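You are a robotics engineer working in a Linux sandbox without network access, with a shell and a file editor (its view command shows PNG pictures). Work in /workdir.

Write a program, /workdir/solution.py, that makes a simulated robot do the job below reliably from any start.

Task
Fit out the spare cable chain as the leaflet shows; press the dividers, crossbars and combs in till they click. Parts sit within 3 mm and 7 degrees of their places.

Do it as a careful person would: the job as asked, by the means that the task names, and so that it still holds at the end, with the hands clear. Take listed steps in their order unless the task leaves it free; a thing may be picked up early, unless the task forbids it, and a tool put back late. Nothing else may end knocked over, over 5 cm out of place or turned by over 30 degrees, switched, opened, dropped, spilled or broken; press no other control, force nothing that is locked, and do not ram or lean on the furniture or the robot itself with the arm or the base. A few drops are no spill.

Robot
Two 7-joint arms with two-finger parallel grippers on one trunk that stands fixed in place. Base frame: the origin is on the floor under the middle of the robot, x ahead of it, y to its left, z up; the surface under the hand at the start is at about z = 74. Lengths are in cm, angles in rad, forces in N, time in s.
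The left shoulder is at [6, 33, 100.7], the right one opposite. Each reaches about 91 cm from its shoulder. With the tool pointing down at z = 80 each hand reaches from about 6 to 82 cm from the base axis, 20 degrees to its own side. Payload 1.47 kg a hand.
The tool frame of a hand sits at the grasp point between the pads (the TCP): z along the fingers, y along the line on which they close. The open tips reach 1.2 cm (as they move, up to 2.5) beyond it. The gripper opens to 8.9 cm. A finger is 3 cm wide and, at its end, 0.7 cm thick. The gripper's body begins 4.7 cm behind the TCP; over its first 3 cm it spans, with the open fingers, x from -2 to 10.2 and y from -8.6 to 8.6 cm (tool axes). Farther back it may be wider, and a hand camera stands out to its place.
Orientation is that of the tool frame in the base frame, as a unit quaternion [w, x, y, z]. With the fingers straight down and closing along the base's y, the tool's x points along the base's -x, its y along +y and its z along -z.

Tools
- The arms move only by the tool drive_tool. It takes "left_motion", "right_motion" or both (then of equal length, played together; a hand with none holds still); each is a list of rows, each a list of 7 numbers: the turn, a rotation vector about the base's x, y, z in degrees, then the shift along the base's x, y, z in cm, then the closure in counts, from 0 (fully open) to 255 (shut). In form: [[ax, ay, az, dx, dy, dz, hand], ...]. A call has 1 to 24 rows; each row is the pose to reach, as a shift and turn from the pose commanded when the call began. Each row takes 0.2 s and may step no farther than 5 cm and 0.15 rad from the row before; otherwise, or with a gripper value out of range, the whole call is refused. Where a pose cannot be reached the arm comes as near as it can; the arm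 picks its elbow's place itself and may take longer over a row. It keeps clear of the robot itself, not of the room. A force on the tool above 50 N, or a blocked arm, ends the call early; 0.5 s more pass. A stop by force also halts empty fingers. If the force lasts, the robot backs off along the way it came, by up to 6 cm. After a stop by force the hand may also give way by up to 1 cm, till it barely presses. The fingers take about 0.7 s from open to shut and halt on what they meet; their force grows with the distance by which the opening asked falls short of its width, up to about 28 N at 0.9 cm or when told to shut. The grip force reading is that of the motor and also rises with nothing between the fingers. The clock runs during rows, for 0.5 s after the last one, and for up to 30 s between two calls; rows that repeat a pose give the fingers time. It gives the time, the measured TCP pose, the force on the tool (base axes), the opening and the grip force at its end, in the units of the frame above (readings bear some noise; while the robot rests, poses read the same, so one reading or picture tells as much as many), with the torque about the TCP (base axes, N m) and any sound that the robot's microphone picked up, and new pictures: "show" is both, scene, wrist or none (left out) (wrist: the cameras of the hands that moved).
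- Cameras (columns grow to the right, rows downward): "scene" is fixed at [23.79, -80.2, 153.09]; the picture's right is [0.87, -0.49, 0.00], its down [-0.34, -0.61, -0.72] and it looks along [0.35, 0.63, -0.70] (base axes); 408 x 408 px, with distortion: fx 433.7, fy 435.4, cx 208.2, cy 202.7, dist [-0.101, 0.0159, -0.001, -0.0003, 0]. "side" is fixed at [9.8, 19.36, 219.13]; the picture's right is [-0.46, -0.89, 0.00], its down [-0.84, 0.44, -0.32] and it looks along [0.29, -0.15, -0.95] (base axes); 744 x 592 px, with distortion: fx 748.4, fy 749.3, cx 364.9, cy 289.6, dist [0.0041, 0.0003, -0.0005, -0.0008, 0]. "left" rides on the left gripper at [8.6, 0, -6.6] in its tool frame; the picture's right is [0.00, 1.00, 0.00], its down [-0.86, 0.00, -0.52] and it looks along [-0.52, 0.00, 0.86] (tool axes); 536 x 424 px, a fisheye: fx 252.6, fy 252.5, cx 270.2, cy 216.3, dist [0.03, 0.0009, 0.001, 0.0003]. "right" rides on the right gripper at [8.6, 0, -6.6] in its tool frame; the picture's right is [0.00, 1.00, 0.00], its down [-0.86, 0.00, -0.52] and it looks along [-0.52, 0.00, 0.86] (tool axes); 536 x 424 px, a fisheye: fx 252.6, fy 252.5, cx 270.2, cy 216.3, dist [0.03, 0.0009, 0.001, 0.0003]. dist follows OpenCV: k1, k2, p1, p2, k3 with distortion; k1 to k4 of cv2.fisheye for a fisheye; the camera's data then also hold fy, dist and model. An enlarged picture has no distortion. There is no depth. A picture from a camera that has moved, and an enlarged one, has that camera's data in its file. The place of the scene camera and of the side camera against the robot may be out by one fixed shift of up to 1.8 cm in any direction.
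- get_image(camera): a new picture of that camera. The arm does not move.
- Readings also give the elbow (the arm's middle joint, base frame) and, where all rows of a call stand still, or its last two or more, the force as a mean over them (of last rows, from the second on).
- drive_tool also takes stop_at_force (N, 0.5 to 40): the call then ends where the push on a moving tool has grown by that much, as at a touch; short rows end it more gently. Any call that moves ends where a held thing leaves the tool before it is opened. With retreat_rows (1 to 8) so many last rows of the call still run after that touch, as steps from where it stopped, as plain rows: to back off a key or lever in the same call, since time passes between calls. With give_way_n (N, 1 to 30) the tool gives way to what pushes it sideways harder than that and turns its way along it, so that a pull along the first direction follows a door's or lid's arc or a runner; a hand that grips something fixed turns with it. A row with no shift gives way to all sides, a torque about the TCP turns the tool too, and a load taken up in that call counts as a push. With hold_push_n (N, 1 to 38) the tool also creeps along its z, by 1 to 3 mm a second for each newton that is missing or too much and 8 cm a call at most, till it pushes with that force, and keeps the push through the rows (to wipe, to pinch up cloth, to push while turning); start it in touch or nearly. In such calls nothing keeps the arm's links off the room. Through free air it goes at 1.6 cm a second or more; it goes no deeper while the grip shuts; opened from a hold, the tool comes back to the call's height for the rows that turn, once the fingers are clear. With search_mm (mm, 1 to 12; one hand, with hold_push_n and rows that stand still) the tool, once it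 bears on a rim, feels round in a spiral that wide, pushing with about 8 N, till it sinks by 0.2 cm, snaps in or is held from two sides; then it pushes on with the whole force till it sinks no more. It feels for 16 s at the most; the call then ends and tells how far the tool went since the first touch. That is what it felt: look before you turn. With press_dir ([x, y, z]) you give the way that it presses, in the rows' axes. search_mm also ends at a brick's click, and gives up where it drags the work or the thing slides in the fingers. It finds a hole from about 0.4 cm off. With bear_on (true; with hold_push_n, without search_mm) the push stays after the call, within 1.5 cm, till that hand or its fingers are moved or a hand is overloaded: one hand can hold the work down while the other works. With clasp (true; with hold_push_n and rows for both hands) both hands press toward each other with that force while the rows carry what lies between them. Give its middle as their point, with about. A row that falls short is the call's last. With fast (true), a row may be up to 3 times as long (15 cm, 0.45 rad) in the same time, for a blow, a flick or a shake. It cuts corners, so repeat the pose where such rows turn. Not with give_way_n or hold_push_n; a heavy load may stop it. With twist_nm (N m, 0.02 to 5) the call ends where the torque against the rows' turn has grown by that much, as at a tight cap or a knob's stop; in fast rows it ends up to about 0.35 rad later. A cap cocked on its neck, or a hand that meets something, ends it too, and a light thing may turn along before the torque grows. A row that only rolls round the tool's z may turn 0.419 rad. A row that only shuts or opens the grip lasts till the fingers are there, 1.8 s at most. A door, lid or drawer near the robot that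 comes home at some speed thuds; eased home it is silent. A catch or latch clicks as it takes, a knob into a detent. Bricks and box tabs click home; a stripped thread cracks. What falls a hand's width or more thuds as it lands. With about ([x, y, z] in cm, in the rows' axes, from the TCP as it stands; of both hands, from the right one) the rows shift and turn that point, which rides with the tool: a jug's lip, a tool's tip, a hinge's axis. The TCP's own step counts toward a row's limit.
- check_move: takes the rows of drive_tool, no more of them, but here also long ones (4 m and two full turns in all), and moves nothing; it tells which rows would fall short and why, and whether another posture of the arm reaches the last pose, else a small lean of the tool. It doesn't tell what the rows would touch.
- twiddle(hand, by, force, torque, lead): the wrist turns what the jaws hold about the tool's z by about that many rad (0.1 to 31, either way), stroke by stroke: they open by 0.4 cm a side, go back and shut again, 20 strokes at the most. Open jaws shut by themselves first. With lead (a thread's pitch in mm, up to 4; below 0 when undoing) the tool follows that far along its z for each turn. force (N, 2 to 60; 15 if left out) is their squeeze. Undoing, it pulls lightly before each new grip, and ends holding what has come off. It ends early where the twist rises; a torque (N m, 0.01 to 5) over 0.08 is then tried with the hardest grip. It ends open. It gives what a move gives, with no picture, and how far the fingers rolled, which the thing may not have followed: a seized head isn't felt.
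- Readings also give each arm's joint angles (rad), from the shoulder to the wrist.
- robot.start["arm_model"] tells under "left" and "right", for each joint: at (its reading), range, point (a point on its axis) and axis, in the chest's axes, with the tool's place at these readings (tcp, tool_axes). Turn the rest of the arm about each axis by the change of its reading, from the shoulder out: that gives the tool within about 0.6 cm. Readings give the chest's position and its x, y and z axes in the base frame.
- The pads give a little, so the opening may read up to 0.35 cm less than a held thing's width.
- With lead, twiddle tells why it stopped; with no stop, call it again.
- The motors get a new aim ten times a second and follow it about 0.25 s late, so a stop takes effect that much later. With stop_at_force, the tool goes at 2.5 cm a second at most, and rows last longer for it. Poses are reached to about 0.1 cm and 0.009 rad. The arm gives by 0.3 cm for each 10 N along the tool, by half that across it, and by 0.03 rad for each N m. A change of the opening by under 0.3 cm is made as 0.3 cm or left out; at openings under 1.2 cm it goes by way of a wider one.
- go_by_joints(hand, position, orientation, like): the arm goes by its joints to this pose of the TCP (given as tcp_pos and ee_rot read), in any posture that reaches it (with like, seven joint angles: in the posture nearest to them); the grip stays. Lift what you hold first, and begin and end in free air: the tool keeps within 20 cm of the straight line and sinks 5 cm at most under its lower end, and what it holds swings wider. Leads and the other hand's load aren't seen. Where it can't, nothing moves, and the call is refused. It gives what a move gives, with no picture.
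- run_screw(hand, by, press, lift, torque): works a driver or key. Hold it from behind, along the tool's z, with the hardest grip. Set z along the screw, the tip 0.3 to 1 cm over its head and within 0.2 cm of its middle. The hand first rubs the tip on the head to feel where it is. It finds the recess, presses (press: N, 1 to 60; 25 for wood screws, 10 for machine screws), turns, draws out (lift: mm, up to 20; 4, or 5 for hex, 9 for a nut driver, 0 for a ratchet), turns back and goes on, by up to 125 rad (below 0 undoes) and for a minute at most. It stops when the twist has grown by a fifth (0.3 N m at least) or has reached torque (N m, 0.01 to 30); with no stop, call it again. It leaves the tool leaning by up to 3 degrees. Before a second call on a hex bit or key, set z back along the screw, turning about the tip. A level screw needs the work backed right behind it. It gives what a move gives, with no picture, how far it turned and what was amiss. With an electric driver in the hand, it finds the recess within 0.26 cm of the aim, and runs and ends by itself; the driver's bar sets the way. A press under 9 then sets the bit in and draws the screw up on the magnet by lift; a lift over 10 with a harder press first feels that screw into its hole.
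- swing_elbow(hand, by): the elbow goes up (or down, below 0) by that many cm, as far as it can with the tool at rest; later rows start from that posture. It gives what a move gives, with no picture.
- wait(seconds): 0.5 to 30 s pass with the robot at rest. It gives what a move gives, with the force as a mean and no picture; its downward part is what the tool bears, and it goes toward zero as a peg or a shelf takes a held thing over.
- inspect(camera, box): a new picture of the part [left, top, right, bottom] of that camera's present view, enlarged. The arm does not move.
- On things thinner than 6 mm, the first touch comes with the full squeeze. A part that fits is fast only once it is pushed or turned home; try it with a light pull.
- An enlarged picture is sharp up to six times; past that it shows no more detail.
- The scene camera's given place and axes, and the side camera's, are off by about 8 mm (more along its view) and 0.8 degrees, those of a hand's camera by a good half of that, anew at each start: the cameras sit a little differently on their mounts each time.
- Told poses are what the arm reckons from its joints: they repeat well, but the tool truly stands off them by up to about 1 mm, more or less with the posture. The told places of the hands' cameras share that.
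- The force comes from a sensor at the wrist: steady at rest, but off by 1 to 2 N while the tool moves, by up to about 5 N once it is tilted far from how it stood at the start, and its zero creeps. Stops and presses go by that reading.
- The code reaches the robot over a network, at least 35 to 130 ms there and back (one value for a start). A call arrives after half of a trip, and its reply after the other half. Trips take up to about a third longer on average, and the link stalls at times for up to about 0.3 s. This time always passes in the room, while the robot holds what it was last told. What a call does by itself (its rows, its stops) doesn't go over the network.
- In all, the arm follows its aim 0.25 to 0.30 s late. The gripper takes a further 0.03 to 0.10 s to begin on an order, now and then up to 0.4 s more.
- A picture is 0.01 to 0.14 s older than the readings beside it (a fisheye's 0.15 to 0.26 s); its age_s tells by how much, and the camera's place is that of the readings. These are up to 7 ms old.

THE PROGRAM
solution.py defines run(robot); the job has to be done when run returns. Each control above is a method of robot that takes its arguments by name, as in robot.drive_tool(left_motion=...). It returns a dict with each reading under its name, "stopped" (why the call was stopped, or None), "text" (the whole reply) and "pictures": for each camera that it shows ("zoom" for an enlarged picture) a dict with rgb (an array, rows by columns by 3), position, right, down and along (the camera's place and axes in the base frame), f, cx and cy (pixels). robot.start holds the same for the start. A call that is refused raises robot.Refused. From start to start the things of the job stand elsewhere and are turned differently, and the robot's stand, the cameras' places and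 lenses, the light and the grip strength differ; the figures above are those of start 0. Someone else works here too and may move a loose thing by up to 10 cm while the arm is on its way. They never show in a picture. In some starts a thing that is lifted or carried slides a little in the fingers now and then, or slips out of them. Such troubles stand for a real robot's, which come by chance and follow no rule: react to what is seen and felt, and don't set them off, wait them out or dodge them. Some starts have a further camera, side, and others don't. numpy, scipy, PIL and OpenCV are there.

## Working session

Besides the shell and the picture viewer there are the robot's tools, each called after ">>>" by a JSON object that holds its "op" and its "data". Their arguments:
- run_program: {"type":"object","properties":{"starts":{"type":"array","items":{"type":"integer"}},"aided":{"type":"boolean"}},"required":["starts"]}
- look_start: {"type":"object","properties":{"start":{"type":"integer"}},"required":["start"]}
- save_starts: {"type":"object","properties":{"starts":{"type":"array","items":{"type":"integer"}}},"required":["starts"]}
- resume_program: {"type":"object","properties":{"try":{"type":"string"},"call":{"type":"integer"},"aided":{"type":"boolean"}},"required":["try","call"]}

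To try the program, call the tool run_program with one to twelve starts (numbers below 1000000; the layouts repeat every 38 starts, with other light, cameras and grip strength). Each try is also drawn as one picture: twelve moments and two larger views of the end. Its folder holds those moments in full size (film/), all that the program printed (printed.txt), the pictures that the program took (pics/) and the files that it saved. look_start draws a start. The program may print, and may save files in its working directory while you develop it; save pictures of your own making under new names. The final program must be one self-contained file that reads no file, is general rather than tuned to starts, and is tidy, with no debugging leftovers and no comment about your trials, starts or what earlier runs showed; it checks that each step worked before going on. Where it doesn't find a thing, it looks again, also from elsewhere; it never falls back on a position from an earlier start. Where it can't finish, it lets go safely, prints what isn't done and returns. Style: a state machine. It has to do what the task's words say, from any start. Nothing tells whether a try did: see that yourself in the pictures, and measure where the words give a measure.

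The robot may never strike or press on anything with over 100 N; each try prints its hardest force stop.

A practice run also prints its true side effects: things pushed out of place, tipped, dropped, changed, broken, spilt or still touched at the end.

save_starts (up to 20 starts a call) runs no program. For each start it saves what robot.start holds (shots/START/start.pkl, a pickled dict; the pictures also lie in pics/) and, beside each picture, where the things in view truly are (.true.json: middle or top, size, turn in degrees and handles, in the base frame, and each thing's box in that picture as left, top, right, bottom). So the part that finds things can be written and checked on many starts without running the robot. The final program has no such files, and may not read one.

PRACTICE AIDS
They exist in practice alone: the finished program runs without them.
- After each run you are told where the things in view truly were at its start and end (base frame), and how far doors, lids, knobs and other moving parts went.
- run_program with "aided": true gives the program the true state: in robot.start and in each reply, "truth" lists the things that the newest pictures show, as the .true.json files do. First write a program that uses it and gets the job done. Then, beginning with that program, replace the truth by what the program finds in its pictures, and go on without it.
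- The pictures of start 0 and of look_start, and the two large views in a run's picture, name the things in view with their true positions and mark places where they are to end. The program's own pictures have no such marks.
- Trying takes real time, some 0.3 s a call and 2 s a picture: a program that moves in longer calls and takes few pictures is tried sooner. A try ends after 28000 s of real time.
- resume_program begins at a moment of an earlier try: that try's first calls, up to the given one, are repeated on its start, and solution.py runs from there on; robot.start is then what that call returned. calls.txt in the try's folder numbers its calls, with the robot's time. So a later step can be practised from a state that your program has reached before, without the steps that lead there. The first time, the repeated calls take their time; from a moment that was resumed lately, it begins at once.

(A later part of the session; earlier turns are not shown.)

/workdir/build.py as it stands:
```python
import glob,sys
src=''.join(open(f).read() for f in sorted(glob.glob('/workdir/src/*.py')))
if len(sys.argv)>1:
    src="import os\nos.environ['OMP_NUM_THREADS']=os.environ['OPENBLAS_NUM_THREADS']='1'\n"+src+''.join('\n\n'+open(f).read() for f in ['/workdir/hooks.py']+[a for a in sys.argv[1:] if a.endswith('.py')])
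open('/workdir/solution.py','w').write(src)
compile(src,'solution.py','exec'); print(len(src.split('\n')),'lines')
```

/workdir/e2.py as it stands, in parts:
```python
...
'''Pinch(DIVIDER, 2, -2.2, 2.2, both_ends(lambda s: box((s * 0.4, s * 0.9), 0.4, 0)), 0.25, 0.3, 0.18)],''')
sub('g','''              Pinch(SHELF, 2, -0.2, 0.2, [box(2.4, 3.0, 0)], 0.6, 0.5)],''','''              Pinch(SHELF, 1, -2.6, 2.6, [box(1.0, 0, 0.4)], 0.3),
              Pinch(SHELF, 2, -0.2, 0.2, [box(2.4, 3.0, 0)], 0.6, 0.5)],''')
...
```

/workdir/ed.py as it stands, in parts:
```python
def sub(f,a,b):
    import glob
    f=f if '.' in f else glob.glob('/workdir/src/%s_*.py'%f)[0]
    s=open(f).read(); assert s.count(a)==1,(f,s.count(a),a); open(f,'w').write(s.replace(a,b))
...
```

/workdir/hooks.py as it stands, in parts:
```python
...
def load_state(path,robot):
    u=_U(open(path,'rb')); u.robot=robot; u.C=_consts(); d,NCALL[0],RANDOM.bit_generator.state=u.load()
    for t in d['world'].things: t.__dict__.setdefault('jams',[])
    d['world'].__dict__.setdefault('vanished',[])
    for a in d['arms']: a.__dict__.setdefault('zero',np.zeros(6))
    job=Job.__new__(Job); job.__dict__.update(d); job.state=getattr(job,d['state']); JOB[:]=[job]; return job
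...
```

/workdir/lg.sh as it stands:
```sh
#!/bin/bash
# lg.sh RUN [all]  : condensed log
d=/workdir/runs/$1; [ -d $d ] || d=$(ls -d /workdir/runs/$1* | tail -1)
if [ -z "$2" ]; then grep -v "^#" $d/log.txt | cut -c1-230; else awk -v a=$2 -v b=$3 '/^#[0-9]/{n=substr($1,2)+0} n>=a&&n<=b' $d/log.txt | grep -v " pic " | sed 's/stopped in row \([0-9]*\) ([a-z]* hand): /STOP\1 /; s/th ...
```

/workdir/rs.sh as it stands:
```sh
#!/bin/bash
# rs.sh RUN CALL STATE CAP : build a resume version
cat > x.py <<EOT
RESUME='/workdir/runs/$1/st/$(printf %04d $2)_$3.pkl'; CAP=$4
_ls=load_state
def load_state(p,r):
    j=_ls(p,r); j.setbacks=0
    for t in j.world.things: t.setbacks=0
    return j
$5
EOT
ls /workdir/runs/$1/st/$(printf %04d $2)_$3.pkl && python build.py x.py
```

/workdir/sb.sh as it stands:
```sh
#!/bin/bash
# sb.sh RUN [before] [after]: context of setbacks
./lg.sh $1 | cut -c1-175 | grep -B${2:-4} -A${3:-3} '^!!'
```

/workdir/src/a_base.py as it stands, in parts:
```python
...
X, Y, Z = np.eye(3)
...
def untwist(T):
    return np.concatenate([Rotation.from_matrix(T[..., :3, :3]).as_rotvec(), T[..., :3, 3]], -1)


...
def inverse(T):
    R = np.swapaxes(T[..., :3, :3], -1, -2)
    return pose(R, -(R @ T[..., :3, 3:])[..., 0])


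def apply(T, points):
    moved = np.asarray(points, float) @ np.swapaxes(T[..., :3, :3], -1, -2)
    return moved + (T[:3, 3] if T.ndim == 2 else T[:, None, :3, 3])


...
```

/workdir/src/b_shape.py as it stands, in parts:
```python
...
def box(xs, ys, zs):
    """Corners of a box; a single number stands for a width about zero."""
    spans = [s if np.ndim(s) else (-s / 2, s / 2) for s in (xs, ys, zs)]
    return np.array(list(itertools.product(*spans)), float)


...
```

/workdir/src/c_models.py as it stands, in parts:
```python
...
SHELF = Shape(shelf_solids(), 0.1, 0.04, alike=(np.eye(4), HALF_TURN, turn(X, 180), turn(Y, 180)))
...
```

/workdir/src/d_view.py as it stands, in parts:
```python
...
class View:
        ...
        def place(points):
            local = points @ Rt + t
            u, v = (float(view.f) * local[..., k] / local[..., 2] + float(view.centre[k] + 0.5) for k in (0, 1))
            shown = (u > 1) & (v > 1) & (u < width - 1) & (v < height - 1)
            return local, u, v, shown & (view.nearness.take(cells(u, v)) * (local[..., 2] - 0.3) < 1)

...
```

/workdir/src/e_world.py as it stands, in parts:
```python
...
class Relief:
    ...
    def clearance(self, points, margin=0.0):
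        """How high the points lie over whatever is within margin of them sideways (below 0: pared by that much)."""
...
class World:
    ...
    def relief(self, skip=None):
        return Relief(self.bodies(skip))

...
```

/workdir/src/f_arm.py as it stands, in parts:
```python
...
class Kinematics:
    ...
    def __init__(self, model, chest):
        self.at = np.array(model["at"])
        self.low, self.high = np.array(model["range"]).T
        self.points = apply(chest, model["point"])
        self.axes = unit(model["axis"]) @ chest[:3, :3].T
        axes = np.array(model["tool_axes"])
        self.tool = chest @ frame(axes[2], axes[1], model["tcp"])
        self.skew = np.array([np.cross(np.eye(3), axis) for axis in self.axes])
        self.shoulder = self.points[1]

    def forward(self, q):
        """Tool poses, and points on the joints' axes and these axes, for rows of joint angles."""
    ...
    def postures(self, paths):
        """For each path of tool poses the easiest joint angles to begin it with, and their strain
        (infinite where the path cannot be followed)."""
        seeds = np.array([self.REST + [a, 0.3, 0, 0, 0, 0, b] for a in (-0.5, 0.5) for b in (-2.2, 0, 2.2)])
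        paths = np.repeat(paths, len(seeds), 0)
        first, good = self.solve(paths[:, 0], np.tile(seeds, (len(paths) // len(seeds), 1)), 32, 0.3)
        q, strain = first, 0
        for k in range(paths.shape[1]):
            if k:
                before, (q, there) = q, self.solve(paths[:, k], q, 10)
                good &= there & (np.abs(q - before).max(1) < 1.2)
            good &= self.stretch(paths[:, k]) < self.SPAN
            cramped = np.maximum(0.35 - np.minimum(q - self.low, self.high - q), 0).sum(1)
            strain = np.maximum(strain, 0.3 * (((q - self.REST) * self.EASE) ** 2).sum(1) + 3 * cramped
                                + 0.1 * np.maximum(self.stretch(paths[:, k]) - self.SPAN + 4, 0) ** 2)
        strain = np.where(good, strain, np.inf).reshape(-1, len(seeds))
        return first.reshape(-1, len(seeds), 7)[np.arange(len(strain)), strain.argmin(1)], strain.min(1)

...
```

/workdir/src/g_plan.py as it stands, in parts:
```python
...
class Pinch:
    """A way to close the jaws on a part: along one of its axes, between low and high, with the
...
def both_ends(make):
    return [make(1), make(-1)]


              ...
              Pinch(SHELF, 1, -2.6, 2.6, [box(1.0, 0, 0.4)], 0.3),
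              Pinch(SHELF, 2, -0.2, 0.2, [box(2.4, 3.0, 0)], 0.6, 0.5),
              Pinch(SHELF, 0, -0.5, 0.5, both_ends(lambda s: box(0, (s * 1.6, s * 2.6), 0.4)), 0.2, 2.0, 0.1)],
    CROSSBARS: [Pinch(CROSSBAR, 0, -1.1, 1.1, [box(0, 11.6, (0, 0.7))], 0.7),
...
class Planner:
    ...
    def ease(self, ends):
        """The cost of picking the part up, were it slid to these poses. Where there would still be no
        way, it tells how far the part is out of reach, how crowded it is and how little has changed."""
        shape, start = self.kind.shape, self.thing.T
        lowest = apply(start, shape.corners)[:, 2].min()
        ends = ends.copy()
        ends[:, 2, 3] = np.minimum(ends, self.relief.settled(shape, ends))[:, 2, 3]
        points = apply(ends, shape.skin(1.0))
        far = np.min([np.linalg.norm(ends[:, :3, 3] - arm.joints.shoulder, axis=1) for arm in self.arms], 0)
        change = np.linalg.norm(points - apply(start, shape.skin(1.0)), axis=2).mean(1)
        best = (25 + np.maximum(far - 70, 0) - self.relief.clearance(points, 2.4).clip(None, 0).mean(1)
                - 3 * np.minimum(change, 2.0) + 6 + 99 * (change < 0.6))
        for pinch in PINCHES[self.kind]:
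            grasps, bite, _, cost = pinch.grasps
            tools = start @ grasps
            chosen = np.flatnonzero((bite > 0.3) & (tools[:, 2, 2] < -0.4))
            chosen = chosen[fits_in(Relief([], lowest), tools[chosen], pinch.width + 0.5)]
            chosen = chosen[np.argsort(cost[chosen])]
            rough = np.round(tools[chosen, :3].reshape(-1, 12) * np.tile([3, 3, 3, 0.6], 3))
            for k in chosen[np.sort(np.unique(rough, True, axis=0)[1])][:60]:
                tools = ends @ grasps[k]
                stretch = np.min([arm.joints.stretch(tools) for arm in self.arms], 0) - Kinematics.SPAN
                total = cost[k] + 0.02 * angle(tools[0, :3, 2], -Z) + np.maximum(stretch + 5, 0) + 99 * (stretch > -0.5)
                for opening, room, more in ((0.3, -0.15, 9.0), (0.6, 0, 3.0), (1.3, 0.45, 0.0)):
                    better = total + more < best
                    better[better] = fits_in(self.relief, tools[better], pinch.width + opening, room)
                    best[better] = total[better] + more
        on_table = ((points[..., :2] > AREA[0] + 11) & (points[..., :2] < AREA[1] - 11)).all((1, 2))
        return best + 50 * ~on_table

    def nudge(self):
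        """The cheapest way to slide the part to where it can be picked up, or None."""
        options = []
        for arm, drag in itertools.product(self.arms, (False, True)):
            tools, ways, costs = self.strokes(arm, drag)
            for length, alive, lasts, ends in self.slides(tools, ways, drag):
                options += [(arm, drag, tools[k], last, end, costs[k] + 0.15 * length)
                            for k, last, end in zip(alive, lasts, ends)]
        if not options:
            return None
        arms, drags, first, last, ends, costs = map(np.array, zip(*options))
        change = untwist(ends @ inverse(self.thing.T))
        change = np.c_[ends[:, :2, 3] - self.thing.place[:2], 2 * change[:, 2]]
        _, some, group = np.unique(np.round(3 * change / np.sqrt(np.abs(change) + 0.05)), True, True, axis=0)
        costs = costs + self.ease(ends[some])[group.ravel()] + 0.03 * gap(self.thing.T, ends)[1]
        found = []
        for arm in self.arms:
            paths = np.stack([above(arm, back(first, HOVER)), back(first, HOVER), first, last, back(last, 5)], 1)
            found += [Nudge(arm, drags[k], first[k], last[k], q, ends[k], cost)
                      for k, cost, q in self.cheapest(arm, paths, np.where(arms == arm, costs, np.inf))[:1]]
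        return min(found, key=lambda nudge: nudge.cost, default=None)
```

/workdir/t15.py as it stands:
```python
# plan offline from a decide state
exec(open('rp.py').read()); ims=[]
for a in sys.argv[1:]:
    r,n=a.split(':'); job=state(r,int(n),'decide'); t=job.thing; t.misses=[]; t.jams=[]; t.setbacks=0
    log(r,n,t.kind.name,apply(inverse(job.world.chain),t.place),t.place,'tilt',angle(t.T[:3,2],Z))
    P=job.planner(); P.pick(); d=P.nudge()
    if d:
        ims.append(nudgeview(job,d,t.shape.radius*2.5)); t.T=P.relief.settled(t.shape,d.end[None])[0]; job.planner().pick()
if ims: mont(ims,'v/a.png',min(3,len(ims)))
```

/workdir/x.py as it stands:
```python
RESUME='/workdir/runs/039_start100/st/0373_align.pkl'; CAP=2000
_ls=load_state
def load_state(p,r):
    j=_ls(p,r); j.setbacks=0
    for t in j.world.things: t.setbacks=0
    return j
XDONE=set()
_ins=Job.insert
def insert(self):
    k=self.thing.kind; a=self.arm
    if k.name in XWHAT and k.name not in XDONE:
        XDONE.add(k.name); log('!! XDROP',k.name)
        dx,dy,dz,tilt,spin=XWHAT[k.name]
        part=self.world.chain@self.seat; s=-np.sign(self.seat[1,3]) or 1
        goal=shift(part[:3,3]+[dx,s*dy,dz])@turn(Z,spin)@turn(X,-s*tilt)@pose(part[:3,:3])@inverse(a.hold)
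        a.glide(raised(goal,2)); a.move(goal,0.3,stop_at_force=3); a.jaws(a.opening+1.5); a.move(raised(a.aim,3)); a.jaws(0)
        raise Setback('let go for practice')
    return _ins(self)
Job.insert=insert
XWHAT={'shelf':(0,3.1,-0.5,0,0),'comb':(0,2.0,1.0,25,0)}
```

```bash
cd /workdir && ./sb.sh 039_start104 6 2 | head -70; grep -n "fell" -B6 runs/039_start104/log.txt | grep '#' | cut -c1-300 | head -20
```

```text
== carry divider call 140 cpu 33 setbacks 0.5
== align divider call 142 cpu 33 setbacks 0.5
    refit_chain True 0.78 n331 moved [ 0.1  -0.02  0.  ] now [56.49  0.03 73.97] r[-0.   0.   0.1] (0.1s)
    see 0.78 n73 d[-0.01  0.02  0.09] r[-0.   0.2 -0. ] hold [-0.01  0.02  2.46]  (0.2s)
    refit_chain True 0.77 n326 moved [ 0.01 -0.04  0.  ] now [56.5  -0.   73.97] r[-0.   0.   0.1] (0.1s)
== insert divider call 149 cpu 33 setbacks 0.5
!! insert: the divider does not go in
== recover divider call 154 cpu 33 setbacks 1.5
== measure divider call 157 cpu 33 setbacks 1.5
--
== pick divider call 310 cpu 68 setbacks 1.5
    verify 0.78 n278 d[ 0.02 -0.02 -0.01] r[ 0.3 -0.5 -0.2]  (0.0s)
== measure divider call 324 cpu 68 setbacks 1.5
    see 0.79 n210 d[ 0.05 -0.01  0.1 ] r[ 1.8 -0.3  0.1] hold [ 0.52 -1.68  2.82]  (0.2s)
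== hand_over divider call 326 cpu 69 setbacks 1.5
    see 0.80 n205 d[ 0.02 -0.02  0.13] r[ 2.5 -0.3  0.1] hold [ 0.48 -1.69  2.85]  (0.1s)
!! hand_over: the right arm was stopped: stopped (left hand): the held thing left the tool; the commanded pose is now the measured one
== recover divider call 342 cpu 69 setbacks 2.5
== locate divider call 344 cpu 69 setbacks 2.5
--
== choose shelf call 625 cpu 108 setbacks 0
== locate crossbar call 625 cpu 108 setbacks 0
    relocate True 0.77 d[-0.02  0.   -0.05] r[ 0.  -0.  -0.1] at [32.19 30.36 74.68] tilt 0  (0.2s)
== decide crossbar call 633 cpu 109 setbacks 0
    pick right set pinch0 cost 1.3 gap 1.3 tilt 0 bite 1.13 (1.5s)
== pick crossbar call 633 cpu 110 setbacks 0
!! pick: the right arm fell 1.7 cm and 0 degrees short
== recover crossbar call 638 cpu 110 setbacks 1
== locate crossbar call 640 cpu 110 setbacks 1
    relocate True 0.77 d[-0.05  0.02  0.01] r[-0.  0.  0.] at [32.14 30.38 74.68] tilt 0  (0.2s)
== decide crossbar call 648 cpu 111 setbacks 1
    pick right set pinch0 cost 1.3 gap 1.3 tilt 0 bite 1.13 (1.3s)
== pick crossbar call 648 cpu 112 setbacks 1
!! pick: the right arm fell 1.3 cm and 0 degrees short
== recover crossbar call 653 cpu 112 setbacks 2
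== choose crossbar call 654 cpu 112 setbacks 2
== locate crossbar call 654 cpu 112 setbacks 2
!! locate: the right arm finds no free way
== recover crossbar call 654 cpu 113 setbacks 3
== locate crossbar call 654 cpu 113 setbacks 3
748-#634 880 go_by l 0  [36.02, 40.03, 100.01] F [0.8, -0.7, 0.9] w 5.76 0.1 
749-#635 883 go_by r 0  [31.86, 29.5, 89.01] F [0.1, 0.5, 1.0] w 3.36 0.0 
750-#636 885 drive r 2  [31.86, 29.51, 89.02] F [-0.3, 0.5, 1.1] w 3.36 0.1 
751-#637 887 drive r 1  [32.02, 29.97, 87.42] F [-0.4, 0.9, 0.7] w 3.36 0.1 
752-#638 888 drive r 1  [32.02, 29.98, 87.33] F [-0.3, 0.9, 0.8] w 3.36 0.1 
768-#649 907 go_by l 0  [36.01, 40.01, 100.06] F [0.8, -0.6, 0.8] w 5.76 0.0 
769-#650 911 go_by r 0  [31.84, 29.46, 89.05] F [-0.3, 0.8, 0.7] w 3.36 0.1 
770-#651 912 drive r 2  [31.77, 29.54, 89.01] F [0.1, 0.6, 0.9] w 3.36 0.1 
771-#652 913 drive r 1  [32.02, 30.03, 86.86] F [-0.1, 0.6, 0.3] w 3.36 0.0 
772-#653 914 drive r 1  [32.0, 30.07, 86.93] F [-0.1, 0.5, 0.8] w 3.36 0.1 
```

```bash
cd /workdir && cat ed.py && python - <<'E'
exec(open('ed.py').read())
sub('g','''[box(2.4, 3.0, 0)], 0.6, 0.5),
              Pinch(SHELF, 0, -0.5, 0.5, both_ends(lambda s: box(0, (s * 1.6, s * 2.6), 0.4)), 0.2, 2.0, 0.1)],''','''[box(2.4, 3.0, 0)], 0.6, 0.5)],''')
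sub('f','''        self.shoulder = self.points[1]
''','''        self.shoulder = self.points[1]
        self.neighbour = np.array([28, -38 * np.sign(self.shoulder[1])])    # (x, y) of the other arm at rest
''')
sub('f','''            strain = np.maximum(strain, 0.3 * (((q - self.REST) * self.EASE) ** 2).sum(1) + 3 * cramped
''','''            crossing = np.maximum(30 - np.linalg.norm(apply(paths[:, k], -12 * Z[None])[:, 0, :2] - self.neighbour, axis=1), 0)
            strain = np.maximum(strain, 0.3 * (((q - self.REST) * self.EASE) ** 2).sum(1) + 3 * cramped + 0.02 * crossing ** 2
''')
sub('g','''        change = untwist(ends @ inverse(self.thing.T))
        change = np.c_[ends[:, :2, 3] - self.thing.place[:2], 2 * change[:, 2]]
''','''        change = np.c_[ends[:, :2, 3] - self.thing.place[:2], 2 * untwist(ends @ inverse(self.thing.T))[:, 2]]
''')
E
cat src/a_base.py | sed -n 1,98p
```

```text
def sub(f,a,b):
    import glob
    f=f if '.' in f else glob.glob('/workdir/src/%s_*.py'%f)[0]
    s=open(f).read(); assert s.count(a)==1,(f,s.count(a),a); open(f,'w').write(s.replace(a,b))
def between(f,a,b,new):
    import glob
    f=f if '.' in f else glob.glob('/workdir/src/%s_*.py'%f)[0]
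    s=open(f).read(); assert s.count(a)==1,(f,s.count(a),a); i=s.index(a); j=s.index(b,i+1) if b else len(s); open(f,'w').write(s[:i]+new+s[j:])
"""Fit out the spare cable chain: four dividers, two shelves, five crossbars, two combs.

The hand cameras are calibrated on their own fingers and survey the table. Parts are located by
fitting their edges to the pictures, grasps are planned against a height map, and a part that
does not lie as it has to go in is passed from one hand to the other. A state machine (Job)
leads each part through look, pick, pass, set, press and check.
"""
import itertools
from collections import namedtuple
from functools import cached_property, lru_cache

import cv2
import numpy as np
from scipy import ndimage
from scipy.spatial import ConvexHull
from scipy.spatial.transform import Rotation

# ---------------------------------------------------------------------------
# Poses are 4 x 4 matrices (or stacks of them) in the base frame; lengths are in cm.
# ---------------------------------------------------------------------------
HANDS = ("left", "right")
X, Y, Z = np.eye(3)
RANDOM = np.random.default_rng(0)


def unit(v):
    v = np.asarray(v, float)
    return v / np.maximum(np.linalg.norm(v, axis=-1, keepdims=True), 1e-12)


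def pose(rot=np.eye(3), pos=np.zeros(3)):
    rot, pos = np.asarray(rot), np.asarray(pos)
    T = np.zeros(np.broadcast_shapes(rot.shape[:-2], pos.shape[:-1]) + (4, 4))
    T[..., :3, :3], T[..., :3, 3], T[..., 3, 3] = rot, pos, 1
    return T


def shift(*pos):
    return pose(pos=np.hstack(pos))


def twist(v):
    """The pose of a rotation vector v[:3] (rad) and a shift v[3:]."""
    v = np.array(v, float)
    return pose(Rotation.from_rotvec(v[..., :3]).as_matrix(), v[..., 3:])


def untwist(T):
    return np.concatenate([Rotation.from_matrix(T[..., :3, :3]).as_rotvec(), T[..., :3, 3]], -1)


def turn(axis, degrees):
    return pose(Rotation.from_rotvec(np.radians(degrees)[..., None] * unit(axis)).as_matrix())


def inverse(T):
    R = np.swapaxes(T[..., :3, :3], -1, -2)
    return pose(R, -(R @ T[..., :3, 3:])[..., 0])


def apply(T, points):
    moved = np.asarray(points, float) @ np.swapaxes(T[..., :3, :3], -1, -2)
    return moved + (T[:3, 3] if T.ndim == 2 else T[:, None, :3, 3])


def frame(z, y, pos=np.zeros(3)):
    """The pose whose z axis is z and whose y axis is as near y as can be."""
    z = unit(z)
    x = unit(np.cross(y, z))
    return pose(np.stack(np.broadcast_arrays(x, np.cross(z, x), z), -1), pos)


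def gap(A, B):
    """Distance (cm) and angle (degrees) between two poses."""
    v = untwist(inverse(A) @ B)
    return np.linalg.norm(v[..., 3:], axis=-1), np.degrees(np.linalg.norm(v[..., :3], axis=-1))


def blend(A, B, share):
    """The pose (or poses) that share of the way from A to B."""
    share = np.asarray(share, float)[..., None]
    v = Rotation.from_matrix(B[:3, :3] @ A[:3, :3].T).as_rotvec()
    return pose(Rotation.from_rotvec(v * share).as_matrix() @ A[:3, :3], A[:3, 3] + share * (B - A)[:3, 3])


def angle(a, b):
    return np.degrees(np.arccos(np.clip((unit(a) * unit(b)).sum(-1), -1, 1)))


def scatter(T, spread, count):
    """T itself and random poses round it; spread holds six deviations in T's own frame."""
    steps = RANDOM.normal(size=(count, 6)) * spread
    steps[0] = 0
    return T @ twist(steps)


DOWN = turn(Y, 180)
HALF_TURN = turn(Z, 180)
```

```bash
cd /workdir && python - <<'E'
exec(open('ed.py').read())
sub('f','''            crossing = np.maximum(30 - np.linalg.norm(apply(paths[:, k], -12 * Z[None])[:, 0, :2] - self.neighbour, axis=1), 0)
''','''            crossing = np.maximum(30 - np.linalg.norm(paths[:, k, :2, 3] - self.neighbour, axis=1), 0)
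''')
sub('g','''        best = (25 + np.maximum(far - 70, 0) - self.relief.clearance(points, 2.4).clip(None, 0).mean(1)
                - 3 * np.minimum(change, 2.0) + 6 + 99 * (change < 0.6))''','''        best = (33 + np.maximum(far - 70, 0) - self.relief.clearance(points, 2.4).clip(None, 0).mean(1)
                - 3 * np.minimum(change, 2.0) - 0.3 * change + 99 * (change < 0.6))''')
E
python t15.py 39_111:883 39_111:1077 29_49:821 && ./rs.sh 039_start100 373 align 2000 "$(cat xp.txt)
XWHAT={'comb':(0,2.0,1.0,25,0),'crossbar':(0.3,3.1,1.0,0,5)}"
```

```text
39_111 883 comb [9.9  6.59 0.59] [71.48 11.71 74.6 ] tilt 89.97302165533051
    pick None (0.7s)Traceback (most recent call last):
  File "/workdir/t15.py", line 6, in <module>
    P=job.planner(); P.pick(); d=P.nudge()
                                 ~~~~~~~^^
  File "hooks.py", line 40, in g
    r=f(*a,**k); m=after(r,*a,pre=pre) if two else after(r,*a)
  File "/workdir/src/g_plan.py", line 539, in nudge
    for k, cost, q in self.cheapest(arm, paths, np.where(arms == arm, costs, np.inf))[:1]]
                      ~~~~~~~~~~~~~^^^^^^^^^^^^^^^^^^^^^^^^^^^^^^^^^^^^^^^^^^^^^^^^^^
  File "/workdir/src/g_plan.py", line 215, in cheapest
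    q, strain = arm.joints.postures(paths[some])
                ~~~~~~~~~~~~~~~~~~~^^^^^^^^^^^^^
  File "/workdir/src/f_arm.py", line 76, in postures
    crossing = np.maximum(30 - np.linalg.norm(paths[:, k, :2, 3] - self.neighbour, axis=1), 0)
                                                                   ^^^^^^^^^^^^^^
AttributeError: 'Kinematics' object has no attribute 'neighbour'
```

>>> {"op": "resume_program", "data": {"try": "039_start100", "call": 373}}

```text
start 100: the program ran to its end; ended at 1799 s after 874 calls; force stops 0; side effects: none; picture: runs/042_start100/film.png
truly, at the start (base frame, cm): chain shelf middle [61.1, -24.4, 76.1], turned -102.0 degrees; chain shelf middle [59.7, -30.8, 76.1], turned -102.0 degrees; chain divider middle [60.6, -3.0, 75.6], turned -162.0 degrees; chain divider middle [48.2, -0.5, 74.4], turned -121.0 degrees; chain divider middle [58.2, -6.7, 75.3], turned 179.0 degrees; chain divider middle [70.3, -15.3, 74.4], turned -150.0 degrees; chain crossbar middle [85.7, 42.8, 74.7], turned 17.0 degrees; chain crossbar middle [34.6, 38.5, 74.7], turned -36.0 degrees; chain crossbar middle [48.7, 36.0, 74.7], turned -81.0 degrees; chain crossbar middle [73.2, 32.4, 74.7], turned 25.0 degrees; chain crossbar middle [76.5, 47.4, 74.7], turned -2.0 degrees; tie comb middle [40.6, 12.8, 74.6], turned -140.0 degrees; tie comb middle [87.8, -25.7, 74.6], turned 154.0 degrees; divider holder middle [53.8, -26.2, 74.9], turned -102.0 degrees
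truly, at the end (base frame, cm): chain shelf middle [61.1, -24.4, 76.1], turned -102.0 degrees; chain shelf middle [63.0, 13.1, 74.6], turned 92.0 degrees; chain divider middle [59.7, 16.2, 76.8], turned 90.0 degrees; chain divider middle [59.7, 3.8, 76.8], turned 90.0 degrees; chain divider middle [63.3, 16.2, 76.8], turned 90.0 degrees; chain divider middle [63.3, 3.8, 76.8], turned 90.0 degrees; chain crossbar middle [85.7, 42.8, 74.7], turned 17.0 degrees; chain crossbar middle [34.6, 38.5, 74.7], turned -36.0 degrees; chain crossbar middle [48.7, 36.0, 74.7], turned -81.0 degrees; chain crossbar middle [73.2, 32.4, 74.7], turned 25.0 degrees; chain crossbar middle [76.5, 47.4, 74.7], turned -2.0 degrees; tie comb middle [40.6, 12.8, 74.6], turned -140.0 degrees; tie comb middle [87.8, -25.7, 74.6], turned 154.0 degrees; divider holder middle [53.8, -26.2, 74.9], turned -102.0 degrees
insert: let go for practice
Not done: 2 x shelf
Not done: 5 x crossbar
Not done: 2 x comb
```

```bash
cd /workdir && sed -i "s/    for a in d\['arms'\]: a.__dict__.setdefault('zero',np.zeros(6))/    for a in d['arms']: a.__dict__.setdefault('zero',np.zeros(6)); a.joints.__dict__.setdefault('neighbour',np.array([28,-38*a.side]))/" hooks.py && python t15.py 39_111:883 39_111:1077 29_49:821 && ./rs.sh 039_start100 373 align 2000 "$(cat xp.txt)
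XWHAT={'comb':(0,2.0,1.0,25,0),'crossbar':(0.3,3.1,1.0,0,5)}"
```

```text
39_111 883 comb [9.9  6.59 0.59] [71.48 11.71 74.6 ] tilt 89.97302165533051
    pick None (0.7s)
    nudge ('cost 32.5', 'left', 'drag', array([0., 6.]), 'tilt 3', 'moves', array([0., 6.]), 'turn 0') (1.9s)
    pick left pass pinch2 cost 13.6 gap 0.5 tilt 60 bite 0.78 (0.4s)
39_111 1077 comb [  0.23 -16.25   1.5 ] [ 61.71 -11.25  75.47] tilt 105.96100489430748
    pick None (0.0s)
    nudge ('cost 7.6', 'right', 'drag', array([ 0., -6.]), 'tilt 18', 'moves', array([ 0.1, -5.9]), 'turn 24') (2.4s)
    pick left pass pinch1 cost 5.2 gap 1.3 tilt 16 bite 0.50 (3.9s)
29_49 821 shelf [  1.98 -13.2    1.15] [58.22  1.82 75.13] tilt 0.8147688991846642
    pick None (0.4s)
    nudge ('cost 31.7', 'right', 'drag', array([-1.8, -1.8]), 'tilt 8', 'moves', array([-1.6, -1.8]), 'turn 5') (1.4s)
    pick right pass pinch0 cost 6.8 gap 1.3 tilt 1 bite 0.24 (0.9s)
/workdir/runs/039_start100/st/0373_align.pkl
2625 lines
```

>>> {"op": "resume_program", "data": {"try": "039_start100", "call": 373}}

```text
start 100: the program ran to its end; ended at 2185 s after 1203 calls; force stops 0; side effects: none; picture: runs/043_start100/film.png
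truly, at the start (base frame, cm): chain shelf middle [61.1, -24.4, 76.1], turned -102.0 degrees; chain shelf middle [59.7, -30.8, 76.1], turned -102.0 degrees; chain divider middle [60.6, -3.0, 75.6], turned -162.0 degrees; chain divider middle [48.2, -0.5, 74.4], turned -121.0 degrees; chain divider middle [58.2, -6.7, 75.3], turned 179.0 degrees; chain divider middle [70.3, -15.3, 74.4], turned -150.0 degrees; chain crossbar middle [85.7, 42.8, 74.7], turned 17.0 degrees; chain crossbar middle [34.6, 38.5, 74.7], turned -36.0 degrees; chain crossbar middle [48.7, 36.0, 74.7], turned -81.0 degrees; chain crossbar middle [73.2, 32.4, 74.7], turned 25.0 degrees; chain crossbar middle [76.5, 47.4, 74.7], turned -2.0 degrees; tie comb middle [40.6, 12.8, 74.6], turned -140.0 degrees; tie comb middle [87.8, -25.7, 74.6], turned 154.0 degrees; divider holder middle [53.8, -26.2, 74.9], turned -102.0 degrees
truly, at the end (base frame, cm): chain shelf middle [61.5, 3.8, 77.4], turned 90.0 degrees; chain shelf middle [61.6, 16.2, 77.4], turned 90.0 degrees; chain divider middle [59.7, 16.2, 76.8], turned 90.0 degrees; chain divider middle [59.7, 3.8, 76.8], turned 90.0 degrees; chain divider middle [63.3, 16.2, 76.8], turned 90.0 degrees; chain divider middle [63.3, 3.8, 76.8], turned 90.0 degrees; chain crossbar middle [61.5, 22.4, 79.1], turned -90.0 degrees; chain crossbar middle [61.5, -2.4, 79.1], turned -90.0 degrees; chain crossbar middle [61.5, 3.8, 79.1], turned -90.0 degrees; chain crossbar middle [61.5, 16.2, 79.1], turned 90.0 degrees; chain crossbar middle [61.5, 10.0, 79.1], turned -90.0 degrees; tie comb middle [40.6, 12.8, 74.6], turned -140.0 degrees; tie comb middle [62.1, 24.5, 75.6], turned 90.0 degrees; divider holder middle [53.8, -26.2, 74.9], turned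 -102.0 degrees
insert: let go for practice
insert: let go for practice
Not done: 2 x comb
```

```bash
cd /workdir && ./lg.sh 043_start100 | awk '/XDROP crossbar/{p=1} p' | grep -v "refit_chain\|== locate\|== decide\|verify\|== choose" | cut -c1-170 | awk '/XDROP crossbar/{c=14} /XDROP comb/{c=48} c&&c--'
```

```text
!! XDROP crossbar
!! insert: let go for practice
== recover crossbar call 502 cpu 10 setbacks 1
    relocate True 0.88 d[ 0.11  0.02 -0.32] r[ 0.3 -3.6  0.1] at [62.1   0.97 80.17] tilt 4  (0.7s)
    pick right set pinch0 cost 1.1 gap 1.3 tilt 4 bite 1.48 (1.9s)
== pick crossbar call 512 cpu 13 setbacks 1
== measure crossbar call 524 cpu 13 setbacks 1
    see 0.77 n150 d[-0.   -0.03 -0.  ] r[-0.2 -0.   0. ] hold [ 0.02 -0.    1.65]  (0.2s)
== carry crossbar call 526 cpu 13 setbacks 1
== align crossbar call 527 cpu 13 setbacks 1
    see 0.72 n151 d[ 0.   -0.03 -0.  ] r[-0.2  0.   0. ] hold [ 0.02 -0.    1.65]  (0.2s)
== insert crossbar call 534 cpu 14 setbacks 1
== press crossbar call 536 cpu 14 setbacks 1
== let_go crossbar call 541 cpu 14 setbacks 1
!! XDROP comb
!! insert: let go for practice
== recover comb call 813 cpu 38 setbacks 1.5
    relocate True 0.82 d[ 0.03 -1.6  -1.69] r[47.1  0.1 -0.2] at [61.59 25.08 75.38] tilt 72  (1.3s)
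    pick None (0.0s)
    nudge ('cost 136.7', 'left', 'drag', array([-0.5,  0.1]), 'tilt 2', 'moves', array([-0.5,  0.1]), 'turn 1') (1.4s)
== nudge comb call 824 cpu 41 setbacks 1.5
    relocate True 0.83 d[ 0.37 -0.08 -0.01] r[-0.  -0.  -1.1] at [61.46 25.15 75.37] tilt 72  (0.7s)
    pick None (0.0s)
    nudge ('cost 138.1', 'left', 'shove', array([ 0.5, -0.9]), 'tilt 34', 'moves', array([-0.1,  0.1]), 'turn 1') (1.5s)
== nudge comb call 845 cpu 43 setbacks 2.0
    relocate True 0.78 d[ 0.46 -0.76  0.15] r[-4.9 -0.1 -1. ] at [61.83 24.52 75.52] tilt 67  (1.8s)
    pick None (0.0s)
    nudge ('cost 137.1', 'left', 'shove', array([-0.3, -1. ]), 'tilt 8', 'moves', array([ 0. , -0.1]), 'turn 0') (1.6s)
== nudge comb call 866 cpu 47 setbacks 2.5
    relocate True 0.78 d[-0.14  0.06 -0.01] r[0.  0.1 0.1] at [61.7  24.52 75.51] tilt 67  (0.7s)
    pick None (0.0s)
    nudge ('cost 137.9', 'left', 'shove', array([ 0.3, -1. ]), 'tilt 9', 'moves', array([ 0., -0.]), 'turn 0') (1.6s)
== nudge comb call 887 cpu 50 setbacks 3.0
    relocate True 0.76 d[0.01 0.01 0.07] r[-3.8  0.2  0. ] at [61.71 24.53 75.57] tilt 63  (0.7s)
    pick None (0.0s)
    nudge ('cost 137.5', 'left', 'shove', array([-0.5, -0.9]), 'tilt 1', 'moves', array([-0., -0.]), 'turn 0') (1.7s)
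== nudge comb call 907 cpu 53 setbacks 3.5
    relocate True 0.78 d[-0.05 -0.17  0.04] r[ 0.3 -0.2 -0.6] at [61.63 24.33 75.61] tilt 63  (0.8s)
    pick None (0.0s)
    nudge ('cost 137.7', 'left', 'shove', array([ 0., -1.]), 'tilt 2', 'moves', array([ 0., -0.]), 'turn 1') (1.8s)
== nudge comb call 927 cpu 56 setbacks 4.0
    relocate True 0.76 d[-0.02  0.2  -0.11] r[ 3.6 -0.1  0.6] at [61.63 24.51 75.5 ] tilt 67  (0.7s)
    pick None (0.0s)
    nudge ('cost 139.0', 'left', 'shove', array([ 0., -1.]), 'tilt 9', 'moves', array([0., 0.]), 'turn 0') (1.6s)
== nudge comb call 948 cpu 59 setbacks 4.5
    relocate True 0.78 d[-0.02  0.01  0.01] r[-0.   0.   0.1] at [61.61 24.52 75.51] tilt 67  (0.6s)
    pick None (0.0s)
    nudge ('cost 138.1', 'left', 'shove', array([-0.5, -0.9]), 'tilt 4', 'moves', array([-0., -0.]), 'turn 0') (1.6s)
== nudge comb call 968 cpu 61 setbacks 5.0
    relocate True 0.75 d[-0.11  0.01  0.01] r[ 0.  -0.  -0.6] at [61.5  24.5  75.52] tilt 67  (0.6s)
    pick None (0.0s)
    nudge ('cost 139.3', 'left', 'shove', array([ 0.3, -1. ]), 'tilt 1', 'moves', array([0., 0.]), 'turn 0') (1.7s)
== nudge comb call 989 cpu 64 setbacks 5.5
    relocate True 0.76 d[ 0.13  0.   -0.02] r[-0.   0.   0.2] at [61.63 24.5  75.5 ] tilt 67  (0.7s)
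    pick None (0.0s)
    nudge ('cost 141.3', 'left', 'shove', array([-0.7, -0.7]), 'tilt 31', 'moves', array([-0.,  0.]), 'turn 0') (1.6s)
== nudge comb call 1008 cpu 67 setbacks 6.0
    relocate True 0.78 d[-0.07  0.    0.01] r[ 0.  0. -0.] at [61.56 24.51 75.51] tilt 67  (0.7s)
    pick None (0.0s)
    nudge ('cost 142.6', 'left', 'shove', array([ 0.9, -0.5]), 'tilt 14', 'moves', array([ 0., -0.]), 'turn 0') (1.9s)
== nudge comb call 1028 cpu 70 setbacks 6.5
    relocate True 0.80 d[ 0.11  0.14 -0.  ] r[-0.  -0.  -0.2] at [61.69 24.61 75.51] tilt 67  (0.7s)
```

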